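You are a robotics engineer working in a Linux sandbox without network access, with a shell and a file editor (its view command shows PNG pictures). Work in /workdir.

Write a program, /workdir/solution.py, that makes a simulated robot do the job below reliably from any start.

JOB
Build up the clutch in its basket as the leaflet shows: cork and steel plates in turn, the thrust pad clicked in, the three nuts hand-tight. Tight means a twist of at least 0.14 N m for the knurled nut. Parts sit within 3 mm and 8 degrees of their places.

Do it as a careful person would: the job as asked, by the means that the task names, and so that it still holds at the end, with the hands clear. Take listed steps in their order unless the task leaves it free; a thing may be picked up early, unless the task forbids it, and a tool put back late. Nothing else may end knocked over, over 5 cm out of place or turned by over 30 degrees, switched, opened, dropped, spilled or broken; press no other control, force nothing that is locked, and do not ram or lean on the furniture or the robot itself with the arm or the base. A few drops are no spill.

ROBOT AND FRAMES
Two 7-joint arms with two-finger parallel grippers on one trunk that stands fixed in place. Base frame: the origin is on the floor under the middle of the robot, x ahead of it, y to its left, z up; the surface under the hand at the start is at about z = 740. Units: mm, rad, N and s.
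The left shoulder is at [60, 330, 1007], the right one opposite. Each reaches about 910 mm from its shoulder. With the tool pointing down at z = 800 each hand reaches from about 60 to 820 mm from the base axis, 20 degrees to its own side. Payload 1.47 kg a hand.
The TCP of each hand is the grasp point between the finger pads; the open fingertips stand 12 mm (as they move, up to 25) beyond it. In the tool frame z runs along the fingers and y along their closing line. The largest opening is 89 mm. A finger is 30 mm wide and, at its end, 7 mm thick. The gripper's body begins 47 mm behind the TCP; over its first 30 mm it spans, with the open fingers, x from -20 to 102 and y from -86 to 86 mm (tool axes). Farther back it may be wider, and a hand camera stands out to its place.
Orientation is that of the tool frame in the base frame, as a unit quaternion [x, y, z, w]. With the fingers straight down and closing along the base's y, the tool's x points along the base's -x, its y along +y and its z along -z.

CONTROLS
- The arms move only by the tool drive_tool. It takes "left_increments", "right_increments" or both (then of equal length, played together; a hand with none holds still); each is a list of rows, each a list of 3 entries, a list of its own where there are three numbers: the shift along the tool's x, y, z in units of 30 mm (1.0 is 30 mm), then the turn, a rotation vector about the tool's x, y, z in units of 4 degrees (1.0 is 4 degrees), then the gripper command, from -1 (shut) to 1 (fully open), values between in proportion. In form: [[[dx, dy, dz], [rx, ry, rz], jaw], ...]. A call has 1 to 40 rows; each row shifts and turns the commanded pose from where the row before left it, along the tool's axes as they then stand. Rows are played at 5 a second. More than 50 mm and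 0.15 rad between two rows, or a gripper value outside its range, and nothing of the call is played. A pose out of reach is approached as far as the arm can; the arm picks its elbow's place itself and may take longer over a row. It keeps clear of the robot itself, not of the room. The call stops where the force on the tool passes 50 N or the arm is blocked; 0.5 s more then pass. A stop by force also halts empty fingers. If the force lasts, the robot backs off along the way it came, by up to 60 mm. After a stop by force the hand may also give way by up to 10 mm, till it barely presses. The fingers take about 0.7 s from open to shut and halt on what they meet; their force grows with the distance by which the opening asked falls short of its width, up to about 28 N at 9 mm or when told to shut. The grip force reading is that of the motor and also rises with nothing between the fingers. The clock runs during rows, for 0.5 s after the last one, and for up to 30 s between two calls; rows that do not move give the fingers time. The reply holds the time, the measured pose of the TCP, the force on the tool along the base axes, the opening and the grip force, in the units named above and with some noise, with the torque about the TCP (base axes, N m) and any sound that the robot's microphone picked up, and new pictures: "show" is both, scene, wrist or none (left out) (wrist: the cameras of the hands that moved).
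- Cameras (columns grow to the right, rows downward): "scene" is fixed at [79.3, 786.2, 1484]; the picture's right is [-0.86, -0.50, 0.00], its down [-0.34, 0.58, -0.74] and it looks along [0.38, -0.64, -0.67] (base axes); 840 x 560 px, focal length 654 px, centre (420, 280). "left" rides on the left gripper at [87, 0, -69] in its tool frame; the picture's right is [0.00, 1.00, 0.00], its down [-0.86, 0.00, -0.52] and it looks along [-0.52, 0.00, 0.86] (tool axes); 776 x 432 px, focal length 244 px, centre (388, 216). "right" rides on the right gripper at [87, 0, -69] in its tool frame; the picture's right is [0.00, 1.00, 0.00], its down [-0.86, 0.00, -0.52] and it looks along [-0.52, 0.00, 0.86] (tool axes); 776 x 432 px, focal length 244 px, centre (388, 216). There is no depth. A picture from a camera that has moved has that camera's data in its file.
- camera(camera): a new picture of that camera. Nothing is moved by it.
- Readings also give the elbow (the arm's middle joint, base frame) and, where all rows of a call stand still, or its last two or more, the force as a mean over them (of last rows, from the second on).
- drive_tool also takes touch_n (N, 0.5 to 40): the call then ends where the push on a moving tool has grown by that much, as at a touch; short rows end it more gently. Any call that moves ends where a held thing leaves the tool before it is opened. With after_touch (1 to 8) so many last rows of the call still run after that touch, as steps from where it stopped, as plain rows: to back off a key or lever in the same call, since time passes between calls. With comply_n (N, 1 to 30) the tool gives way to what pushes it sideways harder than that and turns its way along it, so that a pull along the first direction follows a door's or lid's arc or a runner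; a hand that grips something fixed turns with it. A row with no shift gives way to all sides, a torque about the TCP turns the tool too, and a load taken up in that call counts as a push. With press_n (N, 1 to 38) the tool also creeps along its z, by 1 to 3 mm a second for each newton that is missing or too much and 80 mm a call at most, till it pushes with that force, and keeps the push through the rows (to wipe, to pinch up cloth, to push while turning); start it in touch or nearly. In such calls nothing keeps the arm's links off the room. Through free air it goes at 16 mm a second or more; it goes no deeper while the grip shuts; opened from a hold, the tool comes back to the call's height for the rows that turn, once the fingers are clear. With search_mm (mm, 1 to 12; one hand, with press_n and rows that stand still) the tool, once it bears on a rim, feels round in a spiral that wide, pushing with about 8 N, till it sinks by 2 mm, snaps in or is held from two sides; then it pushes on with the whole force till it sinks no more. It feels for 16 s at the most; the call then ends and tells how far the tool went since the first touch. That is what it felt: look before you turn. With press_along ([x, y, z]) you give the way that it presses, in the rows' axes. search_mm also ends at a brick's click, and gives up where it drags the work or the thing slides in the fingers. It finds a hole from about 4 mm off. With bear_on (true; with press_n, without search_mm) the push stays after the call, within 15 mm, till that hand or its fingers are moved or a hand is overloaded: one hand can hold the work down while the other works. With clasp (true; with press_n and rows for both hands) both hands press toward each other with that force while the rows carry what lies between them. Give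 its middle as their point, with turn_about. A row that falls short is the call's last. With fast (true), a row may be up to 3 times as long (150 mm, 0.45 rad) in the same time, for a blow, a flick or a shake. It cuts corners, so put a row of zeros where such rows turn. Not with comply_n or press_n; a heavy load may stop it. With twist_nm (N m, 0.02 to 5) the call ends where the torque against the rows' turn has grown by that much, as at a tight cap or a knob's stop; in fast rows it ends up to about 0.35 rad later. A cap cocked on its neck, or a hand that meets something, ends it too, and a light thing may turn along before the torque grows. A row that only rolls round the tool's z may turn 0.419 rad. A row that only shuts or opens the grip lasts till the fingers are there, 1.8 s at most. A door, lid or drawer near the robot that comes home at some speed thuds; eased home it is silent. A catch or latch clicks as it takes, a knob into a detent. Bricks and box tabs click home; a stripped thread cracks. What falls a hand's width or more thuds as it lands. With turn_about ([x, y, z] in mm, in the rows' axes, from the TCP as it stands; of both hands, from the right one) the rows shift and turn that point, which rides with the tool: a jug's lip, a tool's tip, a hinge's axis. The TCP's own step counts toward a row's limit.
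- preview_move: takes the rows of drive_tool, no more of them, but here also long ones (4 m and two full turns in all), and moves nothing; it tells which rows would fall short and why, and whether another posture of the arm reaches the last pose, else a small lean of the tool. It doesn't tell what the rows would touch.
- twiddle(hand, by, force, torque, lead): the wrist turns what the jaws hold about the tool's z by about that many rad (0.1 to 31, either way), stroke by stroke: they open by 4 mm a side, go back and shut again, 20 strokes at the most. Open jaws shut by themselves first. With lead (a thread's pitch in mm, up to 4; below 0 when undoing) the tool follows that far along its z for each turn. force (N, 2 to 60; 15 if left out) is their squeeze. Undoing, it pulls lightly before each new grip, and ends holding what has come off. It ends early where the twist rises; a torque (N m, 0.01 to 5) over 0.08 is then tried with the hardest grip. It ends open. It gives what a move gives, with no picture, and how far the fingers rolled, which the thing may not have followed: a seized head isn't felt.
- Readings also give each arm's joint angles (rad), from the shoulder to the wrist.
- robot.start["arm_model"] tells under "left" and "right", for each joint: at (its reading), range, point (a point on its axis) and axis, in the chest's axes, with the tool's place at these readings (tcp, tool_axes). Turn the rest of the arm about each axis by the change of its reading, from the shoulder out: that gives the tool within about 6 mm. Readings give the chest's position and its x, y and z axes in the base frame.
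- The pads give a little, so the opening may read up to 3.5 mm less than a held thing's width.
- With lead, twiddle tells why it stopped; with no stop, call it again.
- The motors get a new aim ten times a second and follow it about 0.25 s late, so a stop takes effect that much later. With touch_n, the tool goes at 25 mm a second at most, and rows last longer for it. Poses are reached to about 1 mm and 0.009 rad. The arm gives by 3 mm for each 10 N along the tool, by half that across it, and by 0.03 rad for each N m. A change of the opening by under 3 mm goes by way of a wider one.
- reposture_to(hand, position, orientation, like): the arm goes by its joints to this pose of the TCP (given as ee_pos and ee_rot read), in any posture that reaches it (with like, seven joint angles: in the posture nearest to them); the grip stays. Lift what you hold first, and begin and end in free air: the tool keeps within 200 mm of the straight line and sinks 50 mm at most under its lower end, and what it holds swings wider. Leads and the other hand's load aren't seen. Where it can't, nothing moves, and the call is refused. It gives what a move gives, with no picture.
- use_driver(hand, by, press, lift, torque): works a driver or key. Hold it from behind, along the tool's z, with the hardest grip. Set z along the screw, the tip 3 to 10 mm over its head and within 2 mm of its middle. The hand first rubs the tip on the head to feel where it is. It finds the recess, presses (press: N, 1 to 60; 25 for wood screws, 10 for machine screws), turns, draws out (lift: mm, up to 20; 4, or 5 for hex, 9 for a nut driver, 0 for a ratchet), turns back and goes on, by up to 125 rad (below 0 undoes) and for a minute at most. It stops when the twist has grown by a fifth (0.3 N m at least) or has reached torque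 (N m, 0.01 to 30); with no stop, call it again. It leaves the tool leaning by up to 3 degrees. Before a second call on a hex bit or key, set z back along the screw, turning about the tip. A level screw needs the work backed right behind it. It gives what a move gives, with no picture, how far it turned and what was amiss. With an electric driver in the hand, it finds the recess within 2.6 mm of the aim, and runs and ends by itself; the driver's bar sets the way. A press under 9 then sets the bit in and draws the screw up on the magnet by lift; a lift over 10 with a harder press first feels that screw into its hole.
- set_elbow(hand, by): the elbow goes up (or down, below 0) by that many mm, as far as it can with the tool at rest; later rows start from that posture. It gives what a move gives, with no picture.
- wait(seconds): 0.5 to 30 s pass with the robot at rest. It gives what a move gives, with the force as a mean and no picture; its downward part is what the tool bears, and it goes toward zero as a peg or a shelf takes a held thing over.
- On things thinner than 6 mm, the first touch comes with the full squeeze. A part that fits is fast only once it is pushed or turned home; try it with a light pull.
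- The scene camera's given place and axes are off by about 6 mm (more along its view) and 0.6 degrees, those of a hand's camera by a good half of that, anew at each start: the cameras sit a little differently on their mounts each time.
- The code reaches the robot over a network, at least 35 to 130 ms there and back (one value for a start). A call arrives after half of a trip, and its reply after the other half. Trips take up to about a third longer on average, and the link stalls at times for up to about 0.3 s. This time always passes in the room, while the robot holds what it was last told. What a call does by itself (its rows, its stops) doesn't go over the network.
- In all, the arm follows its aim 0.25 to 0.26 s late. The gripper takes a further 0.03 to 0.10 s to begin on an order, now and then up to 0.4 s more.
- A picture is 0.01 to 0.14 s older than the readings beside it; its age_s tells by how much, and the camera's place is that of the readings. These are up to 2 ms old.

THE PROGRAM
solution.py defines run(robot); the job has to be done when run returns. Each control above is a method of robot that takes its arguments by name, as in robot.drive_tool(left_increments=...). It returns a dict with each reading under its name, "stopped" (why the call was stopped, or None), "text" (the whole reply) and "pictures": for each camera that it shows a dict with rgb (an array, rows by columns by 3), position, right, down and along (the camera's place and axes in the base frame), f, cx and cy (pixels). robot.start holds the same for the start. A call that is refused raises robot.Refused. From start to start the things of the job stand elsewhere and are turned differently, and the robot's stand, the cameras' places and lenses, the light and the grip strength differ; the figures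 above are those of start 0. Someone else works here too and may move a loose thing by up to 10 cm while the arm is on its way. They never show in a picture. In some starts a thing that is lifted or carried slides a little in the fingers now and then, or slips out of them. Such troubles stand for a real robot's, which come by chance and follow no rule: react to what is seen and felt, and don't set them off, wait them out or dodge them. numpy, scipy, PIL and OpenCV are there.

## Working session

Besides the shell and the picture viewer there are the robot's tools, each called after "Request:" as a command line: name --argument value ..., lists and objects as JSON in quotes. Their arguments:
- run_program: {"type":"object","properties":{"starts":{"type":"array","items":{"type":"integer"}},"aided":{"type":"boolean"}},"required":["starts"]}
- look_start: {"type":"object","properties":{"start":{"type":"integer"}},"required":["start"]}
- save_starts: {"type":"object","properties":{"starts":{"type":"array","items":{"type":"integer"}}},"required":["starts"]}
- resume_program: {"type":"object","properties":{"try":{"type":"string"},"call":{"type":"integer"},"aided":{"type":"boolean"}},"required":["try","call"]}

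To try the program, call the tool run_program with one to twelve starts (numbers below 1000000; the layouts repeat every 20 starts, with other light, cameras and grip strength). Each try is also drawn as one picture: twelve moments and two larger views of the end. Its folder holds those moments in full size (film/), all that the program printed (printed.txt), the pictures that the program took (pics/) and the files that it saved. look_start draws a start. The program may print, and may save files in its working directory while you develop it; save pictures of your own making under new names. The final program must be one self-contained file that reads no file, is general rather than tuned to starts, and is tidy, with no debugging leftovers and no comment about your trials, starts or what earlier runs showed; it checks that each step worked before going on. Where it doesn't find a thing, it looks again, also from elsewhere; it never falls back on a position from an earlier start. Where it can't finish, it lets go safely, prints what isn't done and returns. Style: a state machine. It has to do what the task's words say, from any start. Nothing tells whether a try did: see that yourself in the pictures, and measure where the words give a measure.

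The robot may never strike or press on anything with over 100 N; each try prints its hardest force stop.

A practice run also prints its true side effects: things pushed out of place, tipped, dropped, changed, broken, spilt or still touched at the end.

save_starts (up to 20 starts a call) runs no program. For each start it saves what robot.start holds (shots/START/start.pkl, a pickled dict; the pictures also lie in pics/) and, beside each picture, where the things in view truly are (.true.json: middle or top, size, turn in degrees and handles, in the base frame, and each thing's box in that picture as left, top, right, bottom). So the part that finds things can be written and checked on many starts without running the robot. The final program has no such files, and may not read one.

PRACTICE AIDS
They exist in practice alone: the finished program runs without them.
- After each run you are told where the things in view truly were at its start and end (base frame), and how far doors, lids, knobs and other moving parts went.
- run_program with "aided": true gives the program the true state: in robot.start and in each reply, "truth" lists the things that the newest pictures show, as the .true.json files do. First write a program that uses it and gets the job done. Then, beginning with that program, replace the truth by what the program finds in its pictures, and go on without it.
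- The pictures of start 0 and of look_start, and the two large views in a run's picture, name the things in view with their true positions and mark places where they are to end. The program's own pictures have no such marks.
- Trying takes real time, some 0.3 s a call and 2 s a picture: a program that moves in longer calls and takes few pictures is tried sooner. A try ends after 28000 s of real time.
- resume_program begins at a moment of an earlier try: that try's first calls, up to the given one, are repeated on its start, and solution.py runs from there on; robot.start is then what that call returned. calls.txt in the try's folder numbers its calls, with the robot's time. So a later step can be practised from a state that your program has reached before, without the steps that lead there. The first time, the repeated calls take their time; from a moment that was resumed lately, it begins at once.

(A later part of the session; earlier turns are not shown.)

```bash
cd /workdir/dev; wc -l src/*.py; cat src/a_base.py
```

```text
  248 src/a_base.py
   89 src/b_view.py
   66 src/c_spot.py
  154 src/d_fit.py
  169 src/d_models.py
  230 src/e_room.py
  102 src/f_grips.py
  536 src/g_job.py
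 1594 total
"""Builds up the clutch in its basket as the leaflet shows.

The hand cameras find and measure every part. The left arm assembles; the right arm
brings over what the left cannot reach. Lengths are in mm, angles in degrees.
"""
import itertools
import math
from collections import namedtuple
from functools import cached_property

import cv2
import numpy as np
from scipy.ndimage import minimum_filter1d
from scipy.optimize import least_squares
from scipy.spatial.transform import Rotation

# ---------------------------------------------------------------- geometry

UP = np.array([0.0, 0.0, 1.0])
TOOL_DOWN = np.diag([-1.0, 1.0, -1.0])
CAMERA_IN_TOOL = np.array([86.65, 0.0, -69.2])
CAMERA_PITCH = 31.13
FULL_OPEN = 89.0


def turn(vector):
    """Rotation matrix of a rotation vector given in degrees."""
    return cv2.Rodrigues(np.radians(np.asarray(vector, float)))[0]


def turn_of(matrix):
    """Rotation vector, in degrees, of a rotation matrix."""
    return np.degrees(Rotation.from_matrix(matrix).as_rotvec())


def spin(angle):
    return turn([0, 0, angle])


def tool_down(yaw, lean=0.0):
    """Tool axes with the camera on the side yaw + 180; lean swings the fingertips toward yaw."""
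    return spin(yaw) @ turn([0, -lean, 0]) @ TOOL_DOWN


def heading(angle):
    return np.array([math.cos(math.radians(angle)), math.sin(math.radians(angle)), 0.0])


def bearing(vector):
    return math.degrees(math.atan2(vector[1], vector[0]))


def wrap(angle, period=360.0):
    return (angle + period / 2) % period - period / 2


def at_height(point, z):
    return np.array([point[0], point[1], z], float)


def apart(a, b):
    """Distance on the level."""
    return math.hypot(a[0] - b[0], a[1] - b[1])


def unit(vector):
    return vector / np.linalg.norm(vector, axis=-1, keepdims=True)


def tip_length(width):
    """How far the fingertips stand beyond the TCP at this opening."""
    return math.sqrt(55 ** 2 - (width / 2 - 9) ** 2) - 29.8


class Trouble(Exception):
    """A step did not work as it should."""


# ---------------------------------------------------------------- arms


class Chain:
    """Kinematics of one arm, in postures that keep the elbow close to the body."""

    def __init__(self, start, side):
        model = start["arm_model"][side]
        chest, axes = np.array(start["chest position"]), np.array(start["chest axes"])
        self.readings = np.array(model["at"])
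        self.limits = np.array(model["range"])
        self.points = np.array(model["point"]) @ axes + chest
        self.axes = unit(np.array(model["axis"]) @ axes)
        self.tcp = np.array(model["tcp"]) @ axes + chest
        self.tool = (np.array(model["tool_axes"]) @ axes).T
        self.shoulder = self.points[0]
        self.beside_wall = side == "right"

    def forward(self, joints):
        rot, shift, points, axes = np.eye(3), np.zeros(3), [], []
        for point, axis, angle in zip(self.points, self.axes, joints - self.readings):
            points.append(rot @ point + shift)
            axes.append(rot @ axis)
            rot = rot @ cv2.Rodrigues(axis * angle)[0]
            shift = points[-1] - rot @ point
        return rot @ self.tcp + shift, rot @ self.tool, np.array(points), np.array(axes)

    def rightmost(self, joints):
        """The least y of the elbow's and the wrist's housings."""
        _, _, points, axes = self.forward(joints)
        return min(points[3, 1] - 90 * abs(axes[3, 1]) - 40, points[4, 1] - 110)

    def solve(self, pos, rot, wrist=(0.0, 1.1)):
        """Joint angles for a pose, or None where it is out of easy reach."""
        out = pos - 250 * rot[:, 2] - self.shoulder
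        swing, twist, moving = math.radians(bearing(out)), 0.0, [0, 1, 3, 4, 5, 6]
        if self.beside_wall and swing > 0:  # an elbow that leans back must not swing out
            twist, moving = swing * np.clip((570 - math.hypot(*out[:2])) / 170, 0, 1), [1, 2, 3, 4, 5, 6]
        joints = np.array([swing - twist, 0.3 * (twist == 0), twist, 1.5, *wrist, 0.0])
        _, first, _, axes = self.forward(joints)
        joints[6] = np.radians(turn_of(rot @ first.T)) @ axes[6]
        for _ in range(30):
            now, now_rot, points, axes = self.forward(joints)
            miss = np.r_[pos - now, 300 * np.radians(turn_of(rot @ now_rot.T))]
            if np.linalg.norm(miss) < 0.1:
                joints[[4, 6]] = wrap(joints[[4, 6]], 2 * math.pi)
                inside = (joints > self.limits[:, 0] + 0.1) & (joints < self.limits[:, 1] - 0.1)
                unfolded = 0.75 < joints[3] < 2.98 and apart(points[6], self.shoulder) > 225
                return joints if inside.all() and unfolded else None
            slope = np.vstack([np.cross(axes, now - points).T, 300 * axes.T])[:, moving]
            step = np.linalg.solve(slope.T @ slope + 100 * np.eye(6), slope.T @ miss)
            joints[moving] += step * min(1.0, 0.5 / np.abs(step).max())
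        return None

    def reach(self, pos, rot):
        """Like solve, but also tries the wrist bent sideways for a tool that leans far."""
        for wrist in [(0.0, 1.1)] + [(1.2, 1.5), (-1.2, 1.5)] * int(rot[2, 2] > -0.8):
            joints = self.solve(pos, rot, wrist)
            if joints is not None:
                return joints
        return None


class Arm:
    """One arm: its latest readings, the pose it was told to hold, and its camera's calibration."""

    def __init__(self, robot, side):
        self.robot, self.side, self.sign = robot, side, 1 if side == "left" else -1
        self.chain = Chain(robot.start, side)
        self.bias = np.zeros(3)
        self.read(robot.start)
        self.aim, self.aim_rot, self.opening = self.pos, self.rot, self.width
        self.mount, self.cast = np.zeros(6), np.zeros(2)
        self.load = np.zeros((0, 3))

    def shape(self):
        """Points on the hand and on what it holds, in the tool frame."""
        return np.vstack([hand_shape(self.width), self.load])

    def read(self, reply):
        self.pos = np.array(reply[self.side + "_ee_pos"]) + self.bias
        self.rot = Rotation.from_quat(reply[self.side + "_ee_rot"]).as_matrix()
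        self.force = np.array(reply[self.side + "_wrist_force"], float)
        self.width = reply[self.side + "_gripper_width"]
        self.joints = np.array(reply[self.side + "_joint angles"], float)
        self.stopped, self.text = reply["stopped"], reply["text"]

    def row(self, shift=(0, 0, 0), roll=(0, 0, 0)):
        jaw = float(np.clip(2 * self.opening / FULL_OPEN - 1, -1, 1))
        return [[float(v) / 30 for v in shift], [float(v) / 4 for v in roll], jaw]

    def play(self, rows, **options):
        self.read(self.robot.drive_tool(**{self.side + "_increments": rows}, **options))

    def move(self, pos, rot=None, step=30.0, **options):
        """Goes along a straight line; tells whether it got to the end."""
        pos, rot = np.array(pos, float), self.aim_rot if rot is None else rot
        way, roll = pos - self.aim, turn_of(self.aim_rot.T @ rot)
        count = max(1, math.ceil(np.linalg.norm(way) / step), math.ceil(np.linalg.norm(roll) / 7))
        rows = [self.row((self.aim_rot @ turn(roll * i / count)).T @ way / count, roll / count)
                for i in range(count)]
        for first in range(0, count, 40):
            self.play(rows[first:first + 40], **options)
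            if self.stopped:
                break
        if self.stopped and "row's line" in self.stopped:
            self.aim = self.aim + unit(way) * ((self.pos - self.aim) @ unit(way))
        elif self.stopped:
            self.aim, self.aim_rot = self.pos, self.rot
        else:
            self.aim, self.aim_rot = pos, rot
        return not self.stopped

    def feel(self, pos, force=3.0):
        """Goes slowly down to a place until something is touched; tells how high over it the hand stays."""
        self.move(pos, step=5, touch_n=force)
        return self.pos[2] - pos[2]

    def press(self, force, rows, **options):
        """Plays rows while pushing down; tells whether anything snapped home."""
        self.play(rows, press_n=force, press_along=(self.aim_rot.T @ -UP).tolist(), **options)
        snapped = "heard: snap" in self.text
        self.rest()
        return snapped

    def rest(self):
        """Tells the hand to hold the pose that it has."""
        if not self.reposture(self.pos - self.bias, self.rot, self.joints):
            self.aim, self.aim_rot = self.pos, self.rot

    def wiggle(self, force, pivot, angle, shift):
        """Pushes down while rocking about an upright axis through the pivot and circling a little."""
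        share = np.linspace(0, 1, 41)
        phases, size = 2 * math.pi * share * (2 if angle < 15 else 1), shift * np.sin(math.pi * share)
        path = np.c_[size * np.cos(6 * math.pi * share), size * np.sin(6 * math.pi * share), 0 * size]
        steps = zip(np.diff(path, axis=0) @ self.aim_rot, np.outer(np.diff(angle * np.sin(phases)), self.aim_rot[2]))
        about = self.aim_rot.T @ (at_height(pivot, self.aim[2]) - self.aim)
        self.press(force, [self.row(*step) for step in steps], turn_about=about.tolist())

    def settle(self, pos, rot=None, within=0.5, tries=4):
        """Goes to a pose and trims away what the readings show to be left over."""
        self.move(pos, rot)
        for _ in range(tries):
            miss = self.pos - pos
            if self.stopped or (np.linalg.norm(miss[:2]) < within and abs(miss[2]) < 2 * within):
                break
            self.aim = self.aim + miss * (0.9 if np.linalg.norm(miss) > 1.5 else 0.65)
            self.move(pos)

    def reposture(self, pos, rot, joints):
        """Swings to a pose by the joints; tells whether the robot took the order."""
        try:
            self.read(self.robot.reposture_to(
                hand=self.side, position=[float(v) for v in pos],
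                orientation=Rotation.from_matrix(rot).as_quat().tolist(), like=joints.tolist()))
        except self.robot.Refused:
            return False
        self.aim, self.aim_rot = (self.pos, self.rot) if self.stopped else (np.array(pos, float), rot)
        return True

    def set_opening(self, opening, rows=1):
        self.opening = opening
        self.play([self.row()] * rows)

    def look(self):
        view = View(self.robot.camera(camera=self.side)["pictures"][self.side], self)
        offset = 0.3 * np.clip(view.tool_pos - self.pos, -1, 1)
        self.bias, self.pos = self.bias + offset, self.pos + offset
        return view
```

```bash
cd /workdir/dev; sed -n 1,420p src/g_job.py
```

```text
# ---------------------------------------------------------------- the clutch

STEPS = [WASHER, HUB] + [CORK_PLATE, STEEL_PLATE] * 3 + [CORK_PLATE, PRESSURE_PLATE, PAD] + [SPRING] * 3 + [NUT] * 3
# heights over the board: of each step's seat, of the tight spots on the way there, and of the approach
SEATS = [33.6, 37.4, 40.4, 43.2, 45, 47.8, 49.6, 52.4, 54.2, 57, 67.5] + [65] * 3 + [91] * 3
GATES = {WASHER: (50,), HUB: (67, 58), CORK_PLATE: (68,), STEEL_PLATE: (67,), PRESSURE_PLATE: (98, 85),
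         PAD: (79.5,), SPRING: (98,), NUT: (98,)}
HOVER = 112.0
NUT_HOME = 84.1
TIGHT = 0.2  # N m
STUD_ENDS = repeat(3, arc(2.85, 57.6, 13, centre=(STUD_RING, 0), gap=0.5), post(STUD_RING, 3, 52, 57), first=60)


class Clutch:
    """The assembly so far: how many steps are done, and how the basket and the hub stand."""

    def __init__(self):
        self.done = 0
        self.basket = self.hub = None

    @property
    def next_kind(self):
        return STEPS[self.done]

    def count(self, kind):
        return STEPS[:self.done].count(kind)

    def centre(self, height):
        return self.basket.pos + UP * height

    def stud(self, index):
        return self.hub.point(heading(60 + 120 * index) * STUD_RING)

    def posts(self):
        """The assembly as the hands pass it by."""
        return [Post(self.basket.pos, 60, self.centre(66)[2])] + [
            Post(self.basket.pos, 31, self.centre(97)[2])] * (self.done > 0)

    def inner_posts(self):
        """What stands in the fingers' way within the assembly, the place of the next part left out."""
        posts = []
        for index in range(3 * self.count(HUB)):
            if self.next_kind not in (SPRING, NUT) or index != self.count(self.next_kind):
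                posts.append(Post(self.stud(index), 9.5 if index < self.count(NUT) else 4, self.centre(96)[2]))
                posts += [Post(self.stud(index), 7, self.centre(85)[2])] * (index < self.count(SPRING))
        return posts + [Post(self.basket.pos, 8.4, self.centre(82.5)[2])] * self.count(PAD)

    def seat(self, step):
        """The pose in which a step's part fits."""
        kind, place = STEPS[step], self.centre(SEATS[step])
        if kind in (SPRING, NUT):
            place = at_height(self.stud(STEPS[:step].count(kind)), place[2])
        return Pose(place, (self.hub if kind in (STEEL_PLATE, PRESSURE_PLATE) else self.basket).rot)

    def seats(self):
        """All poses in which the next part fits."""
        kind, seat = self.next_kind, self.seat(self.done)
        period = 10 if kind in SMALL + (WASHER,) else MODELS[kind].period
        return [Pose(seat.pos, spin(seat.yaw + angle)) for angle in range(0, 360, period)]

    def shows(self, views, step):
        """Tells whether the colour of a step's part shows on its seat."""
        points = face_points(STEPS[step], self.seat(step))
        return np.any([view.colours_at(points) == STEPS[step].colour for view in views], axis=0).mean() > 0.4

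    def has_next(self, views):
        """Tells whether the next part is in; a metal part is known by hiding the coloured one beneath."""
        if self.next_kind.colour != METAL:
            return self.shows(views, self.done)
        return not self.shows(views, self.done - (3 if self.next_kind is NUT else 1))

    def nut_height(self, views):
        """How high over the board the next nut sits on its stud."""
        nut = scan(views, NUT_FACE, self.seat(self.done), [(0, 0, z) for z in np.arange(-9, 5, 0.5)])
        return fit(views, NUT_FACE, nut, (2, 1.5))[0].pos[2] - self.basket.pos[2]

    def follow(self, views, done):
        """Measures the basket and the hub anew; tells whether they stand near where they were."""
        basket, share = fit(views, RIM, self.basket, (3, 2, 1.5))
        if share < 0.45 or apart(basket.pos, self.basket.pos) > 3:
            return False
        self.basket = Pose(at_height(basket.pos, self.basket.pos[2]), basket.rot)
        if HUB not in STEPS[:done]:
            return True
        edges = STUD_ENDS if PRESSURE_PLATE in STEPS[:done] else np.vstack([DRUM, STUDS])
        guess = Pose(self.centre(SEATS[1]), (self.hub or self.basket).rot)
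        hub, share = fit(views, edges, scan(views, edges, guess, spins(-12, 12.1, 1)), (2, 1.5))
        if share < 0.3 or np.linalg.norm(hub.pos - guess.pos) > 3:
            return False
        self.hub = hub
        return True


# ---------------------------------------------------------------- the job

PATIENCE = 8  # troubles borne within one step
DETOURS = 10  # times that a part may be put down within one step


class Job:
    """A state machine: each state is a method that returns the next state."""

    def __init__(self, robot):
        self.robot = robot
        self.left, self.right = Arm(robot, "left"), Arm(robot, "right")
        self.room, self.clutch = Room(self.right.chain.rightmost(self.right.joints) - 20), Clutch()
        self.arm = self.left
        self.part = self.pose = self.held = self.grip = self.goal = self.seat_index = None
        self.views, self.stands, self.blocked = [], [], []
        self.troubles = self.detours = 0

    def run(self):
        state = self.overview
        while state:
            try:
                state = state()
            except (Trouble, self.robot.Refused) as trouble:
                print("Trouble:", trouble)
                self.troubles += 1
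                state = (self.recover if self.troubles <= PATIENCE
                         else self.give_up if self.troubles <= PATIENCE + 3 else None)
        missing = [kind.name for kind in STEPS[self.clutch.done:]]
        print("Not fitted: " + ", ".join(missing) if missing else "The clutch is built up.")

    def use(self, arm):
        """Gives the table to one arm."""
        if arm is not self.arm:
            self.room.park(self.arm)
        self.arm = arm

    def arm_for(self, pos):
        left, right = (apart(pos, arm.chain.shoulder) for arm in (self.left, self.right))
        return self.left if (left < 680 and pos[1] > -165) or left < right else self.right

    # ------------------------------------------------------------ getting to know the table

    def overview(self):
        view = self.right.look()
        self.right.cast = colour_cast([view])
        self.room.find_wall([view])
        self.room.travel(self.right, self.right.aim, self.right.aim_rot)
        self.room.park(self.right)
        place = np.array([380.0 + 20 * self.troubles, 100.0, 1050.0])
        if not self.room.travel(self.left, place, tool_down(0)):
            raise Trouble("the left hand cannot get over the table")
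        view = self.left.look()
        self.left.cast = colour_cast([view])
        self.room.chart([view])
        return self.survey

    def survey(self):
        room, clutch, self.views = self.room, self.clutch, []
        shift, stops = (0, 0, -60, 60)[self.troubles % 4], 3 + (self.troubles > 1)
        for arm, lines in ((self.left, (0, 200, 380)), (self.right, (-190, -390))):
            self.use(arm)
            arm.set_opening(FULL_OPEN)
            self.views += sweep(room, arm, room.board.pos[1] + shift + np.array(lines), stops)
        room.chart(self.views)
        for view, (centre, radius, top) in itertools.product(self.views, room.fixed):
            view.paint(view.colours, centre + np.vstack([arc(radius, z, 0)[:, :3] for z in (20, top - centre[2])]),
                       HIDDEN)
        wanted = [BASKET] * (clutch.basket is None) + STEPS[clutch.done:]
        room.parts = find_parts(room, self.views, wanted, 0.4 if self.troubles < 2 else 0.25)
        return self.calibrate if clutch.basket is None else self.choose

    def calibrate(self):
        plates = [part for part in self.room.parts if part.kind is STEEL_PLATE]
        plates.sort(key=lambda part: max(apart(part.pos, arm.chain.shoulder) for arm in (self.left, self.right)))
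        for arm in (self.right, self.left):
            if not arm.mount.any():
                self.use(arm)
                if not any(calibrate(self.room, arm, plate) for plate in plates):
                    raise Trouble("the %s camera could not be calibrated" % arm.side)
        for view in self.views:
            view.remount(view.arm.mount)
        self.room.chart(self.views)
        return self.find_basket

    def find_basket(self):
        part = next((part for part in self.room.parts if part.kind is BASKET), None)
        if part is None:
            raise Trouble("the basket is not in sight")
        self.use(self.left)
        part.pos = at_height(part.pos, self.room.board_top)
        views = self.room.circle(self.left, part.pos + UP * 55, 145)
        basket, share = measure_large(views, BASKET, part.pos) if len(views) > 1 else (None, 0)
        if share < 0.5:
            self.room.failures.append(part)
            raise Trouble("the basket could not be measured")
        if key_contrast(views, basket) < 0:
            basket = basket.moved((0, 0, 0, 60))
        self.room.parts.remove(part)
        self.room.table = basket.pos[2] - BOARD_HEIGHT
        self.clutch.basket, self.troubles = basket, 0
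        self.room.fixed = self.clutch.posts()
        return self.choose

    # ------------------------------------------------------------ taking a part

    def choose(self):
        if self.clutch.done == len(STEPS):
            return self.withdraw
        parts = [part for part in self.room.parts if part.kind is self.clutch.next_kind]
        if not parts:
            raise Trouble("no %s is in sight" % self.clutch.next_kind.name)
        self.part = min(parts, key=lambda part: (self.room.doubt(part), apart(part.pos, self.left.chain.shoulder)))
        return self.examine

    def fail_part(self, why):
        self.room.failures.append(Part(self.part.kind, self.part.pos))
        raise Trouble("the %s %s" % (self.part.kind.name, why))

    def examine(self):
        part, kind, doubt = self.part, self.part.kind, self.room.doubt(self.part)
        self.use(self.arm_for(part.pos))
        self.arm.set_opening(FULL_OPEN)
        middle, self.pose, self.blocked = part.pos + UP * kind.height / 2, None, []
        stand = (135, 0.7) if kind in SMALL else (145, 0.36)
        self.views = self.room.circle(self.arm, middle, *stand, sides=(30, 120, 240, 330) if doubt else (60, 180, 300))
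        if len(self.views) > 1 and kind in SMALL:
            self.pose = measure_small(self.views, kind, middle, np.array([self.room.table, self.room.board_top]))
        elif len(self.views) > 1:
            pose, share = measure_large(self.views, kind, part.pos)
            self.pose = pose if share > 0.45 else None
        if self.pose is None:
            self.fail_part("is not where it was seen")
        part.pos = self.pose.point(UP * kind.height / 2) - UP * kind.height / 2
        return self.approach

    def approach(self):
        arm, kind = self.arm, self.part.kind
        for grip in find_grips(self.room, self.room.posts(self.part), self.views, kind, self.pose):
            if any(np.linalg.norm(turn_of(rot.T @ grip.rot)) < 25 for rot in self.blocked):
                continue
            if arm.chain.reach(grip.pos, grip.rot) is None:
                continue
            if any(self.room.travel(arm, grip.pos + UP * rise, grip.rot) for rise in (30, 50, 75, 100)):
                face = face_points(kind, self.pose)
                before = min(doubtful(self.room, [view], face) for view in self.views)
                if doubtful(self.room, [arm.look()], face) < before - 0.35:
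                    raise Trouble("the %s has been moved" % kind.name)
                self.grip = grip
                return self.grasp
        self.fail_part("offers no grip within reach")

    def grasp(self):
        arm, grip, kind, above = self.arm, self.grip, self.part.kind, self.arm.aim
        arm.set_opening(grip.width + PLAY)
        near = grip.pos + UP * min(above[2] - grip.pos[2], 8 if kind in THIN else 16)
        if arm.feel(near) < 1.5:
            arm.settle(near, within=1.2)
            arm.feel(grip.pos)
        if arm.pos[2] > grip.pos[2] + 1.5 + HOLDS[kind].spare / 3:
            arm.move(above)
            arm.set_opening(FULL_OPEN)
            self.blocked.append(grip.rot)
            if len(self.blocked) > 2:
                self.fail_part("leaves the fingers no room")
            return self.approach
        arm.settle(grip.pos, within=0.7, tries=3)
        if grip.grounded:
            arm.feel(grip.pos - UP * 4, force=2)
        arm.set_opening(0, rows=2)
        held = self.pose.within(arm.pos, arm.rot)
        out = math.copysign(HOLDS[kind].out, held.pos[1])
        self.held = Pose(held.pos + (0, out - held.point(UP * kind.height / 2)[1], 0), held.rot)
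        if not (self.holding() and arm.move(grip.pos + UP * 8, step=4) and self.holding()):
            arm.feel(grip.pos)
            self.let_go(above[2])
            self.fail_part("did not stay in the fingers")
        arm.load = outline_points(kind, self.held)
        self.room.parts.remove(self.part)
        level = self.pose.pos[2] if self.pose.tilt < 4 else self.room.ground(self.part.pos)
        self.stands.append(Part(kind, at_height(self.part.pos, level)))
        arm.move(at_height(above, max(above[2], grip.pos[2] + 40)), step=15)
        self.check_hold()
        return self.carry if grip.ready and arm is self.left else self.set_down

    def holding(self):
        return self.held is not None and -4.5 < self.arm.width - self.grip.width < 2.5

    def check_hold(self):
        if not self.holding():
            raise Trouble("the %s has slipped out of the fingers" % self.part.kind.name)

    def let_go(self, rise):
        arm = self.arm
        arm.set_opening(self.grip.width + 7, rows=3)
        self.held, arm.load = None, np.zeros((0, 3))
        arm.move(arm.aim + UP * 6, step=3)
        arm.move(at_height(arm.aim, max(rise, arm.aim[2])), step=15)

    # ------------------------------------------------------------ putting it where it can be taken well

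    def free_spots(self):
        """Places where the held part can lie: the stands that parts were taken from, the handiest first."""
        room, kind, spots = self.room, self.part.kind, []
        for stand in self.stands:
            raised = stand.kind not in SMALL and 5 < stand.pos[2] - room.board_top < 11
            if kind in SMALL and raised and stand.kind is not WASHER:
                spots.append(at_height(stand.pos, room.board_top))
            elif stand.kind is kind or (raised and stand.kind.outer == kind.outer):
                spots.append(stand.pos)
        spots = [spot for spot in spots if gap_to(room.posts(), spot[None]) > kind.outer + 8]
        return sorted(spots, key=lambda spot: (
            kind in THIN and spot[2] < room.board_top + 5, self.arm_for(spot) is not self.left,
            kind in SMALL and room.off_board(spot) > -40, abs(apart(spot, self.left.chain.shoulder) - 520)))

    def set_down(self):
        arm, room, kind, held = self.arm, self.room, self.part.kind, self.held
        middle = held.point(UP * kind.height / 2)
        if kind in SMALL:
            turns = [(tool_down(yaw, lean), height) for _, lean, height in set_downs(kind, held, self.grip.width)[::2]
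                     for yaw in range(0, 360, 15)]
        else:
            turns = [(spin(yaw) @ held.rot.T, -(held.rot.T @ held.pos)[2]) for yaw in range(0, 360, 15)]
            turns.sort(key=lambda pair: abs(pair[0][1, 1]))
        spots = self.free_spots()
        for group, (rot, height) in itertools.product((spots[:4], spots[4:]), turns):
            for spot in group:
                pos = at_height(spot - rot @ middle, spot[2] + height)
                points = arm.shape() @ rot.T + pos
                if min(gap_to(room.posts(), points), room.off_leaflet(points)) < 8:
                    continue
                if arm.chain.reach(pos, rot) is not None and room.travel(arm, pos + UP * 30, rot):
                    self.part.pos, self.goal = spot, pos
                    return self.put
        raise Trouble("there is no place to put the %s down" % kind.name)

    def put(self):
        self.check_hold()
        self.arm.feel(self.goal - UP * 5, force=2)
        self.let_go(self.goal[2] + 45)
        self.room.parts.append(self.part)
        self.detours += 1
        return self.examine if self.detours < DETOURS and self.troubles <= PATIENCE else self.withdraw

    # ------------------------------------------------------------ fitting it

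    def tool_for(self, seat):
        """The tool's pose that puts the held part on a seat."""
        rot = seat.rot @ self.held.rot.T
        return seat.pos - rot @ self.held.pos, rot

    def carry(self):
        arm, clutch, kind, options = self.left, self.clutch, self.part.kind, []
        fingers = hand_shape(self.grip.width + 4)
        for index, seat in enumerate(clutch.seats()):
            pos, rot = self.tool_for(seat)
            pos = pos + UP * (GATES[kind][0] - SEATS[clutch.done]) * (kind in RINGS)
            joints = arm.chain.reach(pos, rot)
            if joints is not None:
                points = fingers @ rot.T + pos
                gap = min(gap_to(clutch.inner_posts(), points), self.room.off_leaflet(points) - 10, 4)
                options.append((0.3 * abs(joints[6]) - gap, index, pos, rot))
        for _, self.seat_index, pos, rot in sorted(options, key=lambda option: option[0]):
            above = at_height(pos, clutch.centre(HOVER)[2] - (rot @ self.held.pos)[2])
            if self.room.travel(arm, above, rot):
                return self.sight_in
        raise Trouble("the %s cannot be brought over the basket" % kind.name)

    def sight_in(self):
        arm, kind = self.left, self.part.kind
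        self.check_hold()
        view = arm.look()
        if kind in SMALL:
            return self.lower
        guess = self.held.beyond(view.tool_pos, view.tool_rot)
        pose, share = measure_held(view, kind, guess)
        if share < 0.35:
            return self.set_down
        self.held = pose.within(view.tool_pos, view.tool_rot)
        arm.load = outline_points(kind, self.held)
        if pose.tilt > 10:
            return self.set_down
        return self.lower

    def lower(self):
        arm, clutch, kind = self.left, self.clutch, self.part.kind
        pos, rot = self.tool_for(clutch.seats()[self.seat_index])
        arm.settle(at_height(pos, arm.aim[2]), rot, within=1.5)
        for gate in GATES[kind]:
            near = pos + UP * (gate - SEATS[clutch.done])
            if arm.feel(near) > 1.5:
                break
            arm.settle(near, within=0.8 if kind is CORK_PLATE else 0.5)
        self.check_hold()
        if kind not in RINGS:
            self.goal = at_height(pos, max(pos[2], clutch.centre(SEATS[0] + tip_length(self.grip.width))[2]))
            return self.click_in if kind is PAD else self.seat
        if arm.pos[2] > near[2] + 4:
            raise Trouble("the %s does not reach the basket" % kind.name)
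        self.let_go(clutch.centre(HOVER + 25)[2])
        return self.tamp

    def seat(self):
        arm, clutch, kind, goal = self.left, self.clutch, self.part.kind, self.goal
        for way in (lambda: arm.feel(goal - UP * 2.5, force=4),
                    lambda: arm.feel(goal - UP * 2.5, force=6),
                    lambda: arm.press(10, [arm.row()] * 2, search_mm=3),
                    lambda: arm.wiggle(8, clutch.seat(clutch.done).pos, 6, 1)):
            way()
            self.check_hold()
            if arm.pos[2] < goal[2] + 1.5:
                break
        else:
            raise Trouble("the %s stays %.0f mm over its seat" % (kind.name, arm.pos[2] - goal[2]))
        if kind is NUT:
            return self.screw_on
        if kind is HUB:
            clutch.hub = self.held.beyond(arm.pos, arm.rot)
        self.let_go(clutch.centre(HOVER + 25)[2])
        return self.inspect

    def tamp(self):
        """Presses a plate home with both fingertips, turning it to and fro if it hangs."""
        arm, clutch, kind = self.left, self.clutch, self.clutch.next_kind
        arm.opening = 28 if kind is WASHER else 72
```

```bash
cd /workdir/dev; sed -n 420,540p src/g_job.py; cat src/f_grips.py
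```

```text
        arm.opening = 28 if kind is WASHER else 72
        face = max(HOLDS[kind].flange, kind.height * (kind in THIN))
        goal = clutch.centre(SEATS[clutch.done] + face + tip_length(arm.opening))
        arm.settle(at_height(goal, arm.aim[2]), tool_down(bearing(-arm.aim_rot[:, 0])), within=1.2)
        arm.feel(goal - UP * 2, force=4)
        for angle in (4, 12, 32, None):
            if arm.pos[2] < goal[2] + 1.5:
                break
            if angle is None:
                raise Trouble("the %s stays %.0f mm over its seat" % (kind.name, arm.pos[2] - goal[2]))
            arm.wiggle(5, goal, angle, 1.5)
        arm.move(clutch.centre(HOVER + 25), step=15)
        return self.inspect

    def click_in(self):
        arm = self.left
        snapped = arm.press(25, [arm.row()] * 2, search_mm=3)
        self.check_hold()
        if not snapped and arm.pos[2] > self.goal[2] + 3:
            raise Trouble("the thrust pad does not find its hole")
        self.let_go(self.clutch.centre(HOVER + 25)[2])
        return self.inspect if snapped else self.press_pad

    def press_pad(self):
        """Pushes on the pad's head with the fingers shut."""
        arm, clutch = self.left, self.clutch
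        goal = clutch.centre(SEATS[clutch.done] + PAD.height + tip_length(0))
        arm.set_opening(0)
        arm.settle(at_height(goal, arm.aim[2]), tool_down(bearing(-arm.aim_rot[:, 0])))
        arm.feel(goal - UP * 2)
        if not arm.press(34, [arm.row()] * 15) and arm.pos[2] > goal[2] + 1:
            raise Trouble("the thrust pad does not click in")
        arm.move(clutch.centre(HOVER + 25), step=15)
        return self.inspect

    def reach_nut(self):
        """Brings the open fingers round a nut that sits loose on its stud."""
        arm, clutch = self.left, self.clutch
        height = clutch.nut_height(self.views) + HOLDS[NUT].height + tip_length(HOLDS[NUT].width)
        goal = at_height(clutch.seat(clutch.done).pos, clutch.centre(height)[2])
        arm.set_opening(HOLDS[NUT].width + 9)
        if not self.room.travel(arm, goal + UP * 25, tool_down(bearing(goal - clutch.basket.pos))):
            raise Trouble("the nut cannot be reached")
        arm.settle(goal + UP * 12)
        if arm.feel(goal) > 2:
            raise Trouble("the fingers do not get round the nut")
        return self.screw_on

    def screw_on(self):
        arm, seat = self.left, self.clutch.seat(self.clutch.done)
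        lowest = self.clutch.centre(NUT_HOME + HOLDS[NUT].height - 0.5 + tip_length(19))[2]
        self.held, arm.load, stops = None, np.zeros((0, 3)), 0
        for _ in range(8):
            arm.read(self.robot.twiddle(hand="left", by=25, force=15, torque=TIGHT, lead=1))
            stops = stops + 1 if "rose to the torque" in arm.text else 0
            arm.opening = arm.width
            arm.rest()
            if stops == 2:
                self.let_go(self.clutch.centre(HOVER + 25)[2])
                return self.inspect
            arm.settle(at_height(seat.pos, max(arm.pos[2], lowest)), tool_down(bearing(-arm.rot[:, 0])), tries=2)
        raise Trouble("the nut does not come tight")

    def inspect(self):
        clutch = self.clutch
        self.left.set_opening(FULL_OPEN)
        views = self.room.circle(self.left, clutch.centre(65), 140, sides=(90, 270))
        if len(views) < 2 or not clutch.follow(views, clutch.done + 1):
            raise Trouble("the clutch does not stand as it should")
        if not clutch.has_next(views):
            raise Trouble("the %s is not on its seat" % clutch.next_kind.name)
        if clutch.next_kind is NUT and clutch.nut_height(views) > NUT_HOME + 2:
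            raise Trouble("the nut is not down on its spring")
        clutch.done += 1
        self.troubles = self.detours = 0
        self.room.fixed = clutch.posts()
        return self.choose

    # ------------------------------------------------------------ when something has gone wrong

    def rise(self):
        arm = self.arm
        arm.rest()
        if not self.holding():
            arm.set_opening(max(arm.opening, arm.width + 7))
            self.held, arm.load = None, np.zeros((0, 3))
        arm.move(at_height(arm.aim, max(arm.aim[2], self.room.board_top + HOVER + 30)), step=15)

    def recover(self):
        self.rise()
        if self.holding():
            return self.carry if self.troubles % 2 and self.grip.ready and self.arm is self.left else self.set_down
        if self.clutch.done == len(STEPS):
            return self.withdraw
        if self.clutch.basket is None:
            return self.survey if self.room.board_size.any() else self.overview
        near = self.arm is self.left and apart(self.left.pos, self.clutch.basket.pos) < 110
        return self.search_clutch if near else self.survey

    def search_clutch(self):
        clutch, kind = self.clutch, self.clutch.next_kind
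        self.left.set_opening(FULL_OPEN)
        self.views = self.room.circle(self.left, clutch.centre(65), 140)
        if len(self.views) > 1 and clutch.has_next(self.views):
            return {PAD: self.press_pad, SPRING: self.inspect, NUT: self.reach_nut}.get(kind, self.tamp)
        return self.survey

    def give_up(self):
        self.rise()
        return self.set_down if self.holding() else self.withdraw

    def withdraw(self):
        self.room.park(self.arm)


def run(robot):
    Job(robot).run()


# ---------------------------------------------------------------- choosing a grip

# A hold, in the part's frame: the first closing line's direction and the angle to the next; how far out
# along that line and how high the fingertips go, and how much higher they may stay; the level of the
# part's own flange; the width held; and the sideways offsets that leave the fingers room in the clutch.
Hold = namedtuple("Hold", "first period out height spare flange width offsets")
HOLDS = {
    WASHER: Hold(0, 15, 0, -1, 2.5, -99, 42, (0,)),
    HUB: Hold(30, 60, 0, 11, 3, 4, 67.8, (0,)),
    CORK_PLATE: Hold(0, 60, 43.6, -2.5, 3.5, -99, 22.8, (0,)),
    STEEL_PLATE: Hold(0, 60, 40.3, -2, 3, -99, 17.3, (0,)),
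    PRESSURE_PLATE: Hold(-30, 120, 0, 9.5, 4, 8, 16.8, (9.5,)),
    PAD: Hold(0, 15, 0, 8, 2, -99, 16, (9.5,)),
    SPRING: Hold(0, 15, 0, 11, 3, -99, 14, (5, 0, 9.5)),
    NUT: Hold(0, 15, 0, 6, 1, -99, 19, (0,)),
}
RINGS = (CORK_PLATE, STEEL_PLATE)
THIN = RINGS + (WASHER,)
PLAY = 13.0  # by how much the fingers stand wider than a part on their way in
Grip = namedtuple("Grip", "cost pos rot width ready grounded")
LEANS = np.arange(-78, 41, 2)
UPS_IN_TOOL = np.array([tool_down(0, lean)[2] for lean in LEANS])


def toppled(kind, pose):
    return kind in SMALL and pose.tilt > 12


def set_downs(kind, held, width):
    """The leans at which a held small part touches down first, as (its tilt, lean, TCP height), best first."""
    lowest = UPS_IN_TOOL @ held.point(UP * kind.height / 2) - extent(kind, held.axis[None], -UPS_IN_TOOL)[0]
    tips, *links = finger_shape(width)
    clear = (((tips @ UPS_IN_TOOL.T).min(0) > lowest + 0.5)
             & ((np.vstack(links + [BODY]) @ UPS_IN_TOOL.T).min(0) > lowest + 9))
    upright = np.clip(UPS_IN_TOOL @ held.axis, -1, 1)
    tilts = np.degrees(np.arccos(upright if kind is PAD else np.abs(upright)))
    return sorted(zip(tilts[clear], LEANS[clear], -lowest[clear]))


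def doubtful(room, views, points):
    """The share of the points through which no view shows bare board or mat."""
    colours = np.array([view.colours_at(points) for view in views])
    free = (colours == MAT).any(0) | ((colours == WOOD).any(0) & (points[:, 2] > room.board_top))
    return 1 - free.mean()


def find_grips(room, posts, views, kind, pose):
    """All grips on a part that leave the hand clear, the best first."""
    frame, hold = pose, HOLDS[kind]
    if toppled(kind, pose):
        frame = Pose(pose.point(UP * (10.5 if kind is PAD else kind.height / 2)), spin(bearing(pose.axis) + 90))
        hold = Hold(0, 15 if pose.tilt > 168 else 180, 0, -4.5, 2.5, -99, hold.width, ())
    offsets = (0,) if kind in RINGS + (HUB,) else (0, 5, -5, 9.5, -9.5, 12, -12)
    hand = np.vstack([hand_shape(hold.width), hand_shape(hold.width + PLAY)])
    tip = finger_shape(hold.width + PLAY)[0]
    tips = both_sides(tip[tip[:, 2] == tip[:, 2].max()])
    posts, grips = [post for post in posts if apart(post.centre, pose.pos) < 250], []
    for angle, side, lean, offset in itertools.product(
            range(hold.first, hold.first + 360, hold.period), (90, -90), (0, 12, -12, 24, -24, 36, -36), offsets):
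        if offset < 0 and hold.period == 15:
            continue
        rot = frame.rot @ tool_down(angle + side, lean)
        pos = (frame.point(heading(angle) * hold.out + UP * hold.height)
               - rot @ (offset * np.sign(side), 0, tip_length(hold.width)))
        points = hand @ rot.T + pos
        sunk = (room.ground(points) + 1 - points[:, 2]).max()
        lift = max(0, sunk, hold.flange + 1.5 - ((points - frame.pos) @ frame.axis).min())
        grounded = kind in THIN and sunk > 1
        if lift > hold.spare + grounded:
            continue
        pos, points = pos + lift * frame.axis, points + lift * frame.axis
        gap = min(gap_to(posts, points), room.off_leaflet(points) + 3)
        if gap < 0:
            continue
        ready = lean == 0 and offset in hold.offsets
        cost = (hold.offsets.index(offset) if ready else 20 + abs(offset) / 6) + abs(lean) / 4 + max(0, 8 - gap)
        if kind not in (HUB, PRESSURE_PLATE):
            cost += 150 * doubtful(room, views, tips @ rot.T + pos)
        if kind in THIN:
            cost += 8 * abs(rot[:, 1] @ room.board.rot[:, 1])
        if kind in SMALL and not ready:
            ways = set_downs(kind, pose.within(pos, rot), hold.width)
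            cost += ways[0][0] if ways else math.inf
        if cost < math.inf:
            grips.append(Grip(cost + 3 * lift * (kind in THIN), pos, rot, hold.width, ready, grounded))
    return sorted(grips, key=lambda grip: grip.cost)


def face_points(kind, pose):
    """Points on the face of a part that shows from above."""
    if toppled(kind, pose):
        return pose.point(arc(4, kind.height * 0.6, 0)[:, :3])
    level = kind.height - 1 if HOLDS[kind].flange < 0 else HOLDS[kind].flange
    return pose.point(arc(0.82 * kind.outer, level, 0, gap=1)[:, :3])


def outline_points(kind, pose):
    """Points round a part, for keeping it clear while it is carried."""
    return np.vstack([pose.point(arc(kind.outer + 6 * (kind is CORK_PLATE), z, 0, gap=8)[:, :3])
                      for z in (0, kind.height)])
```

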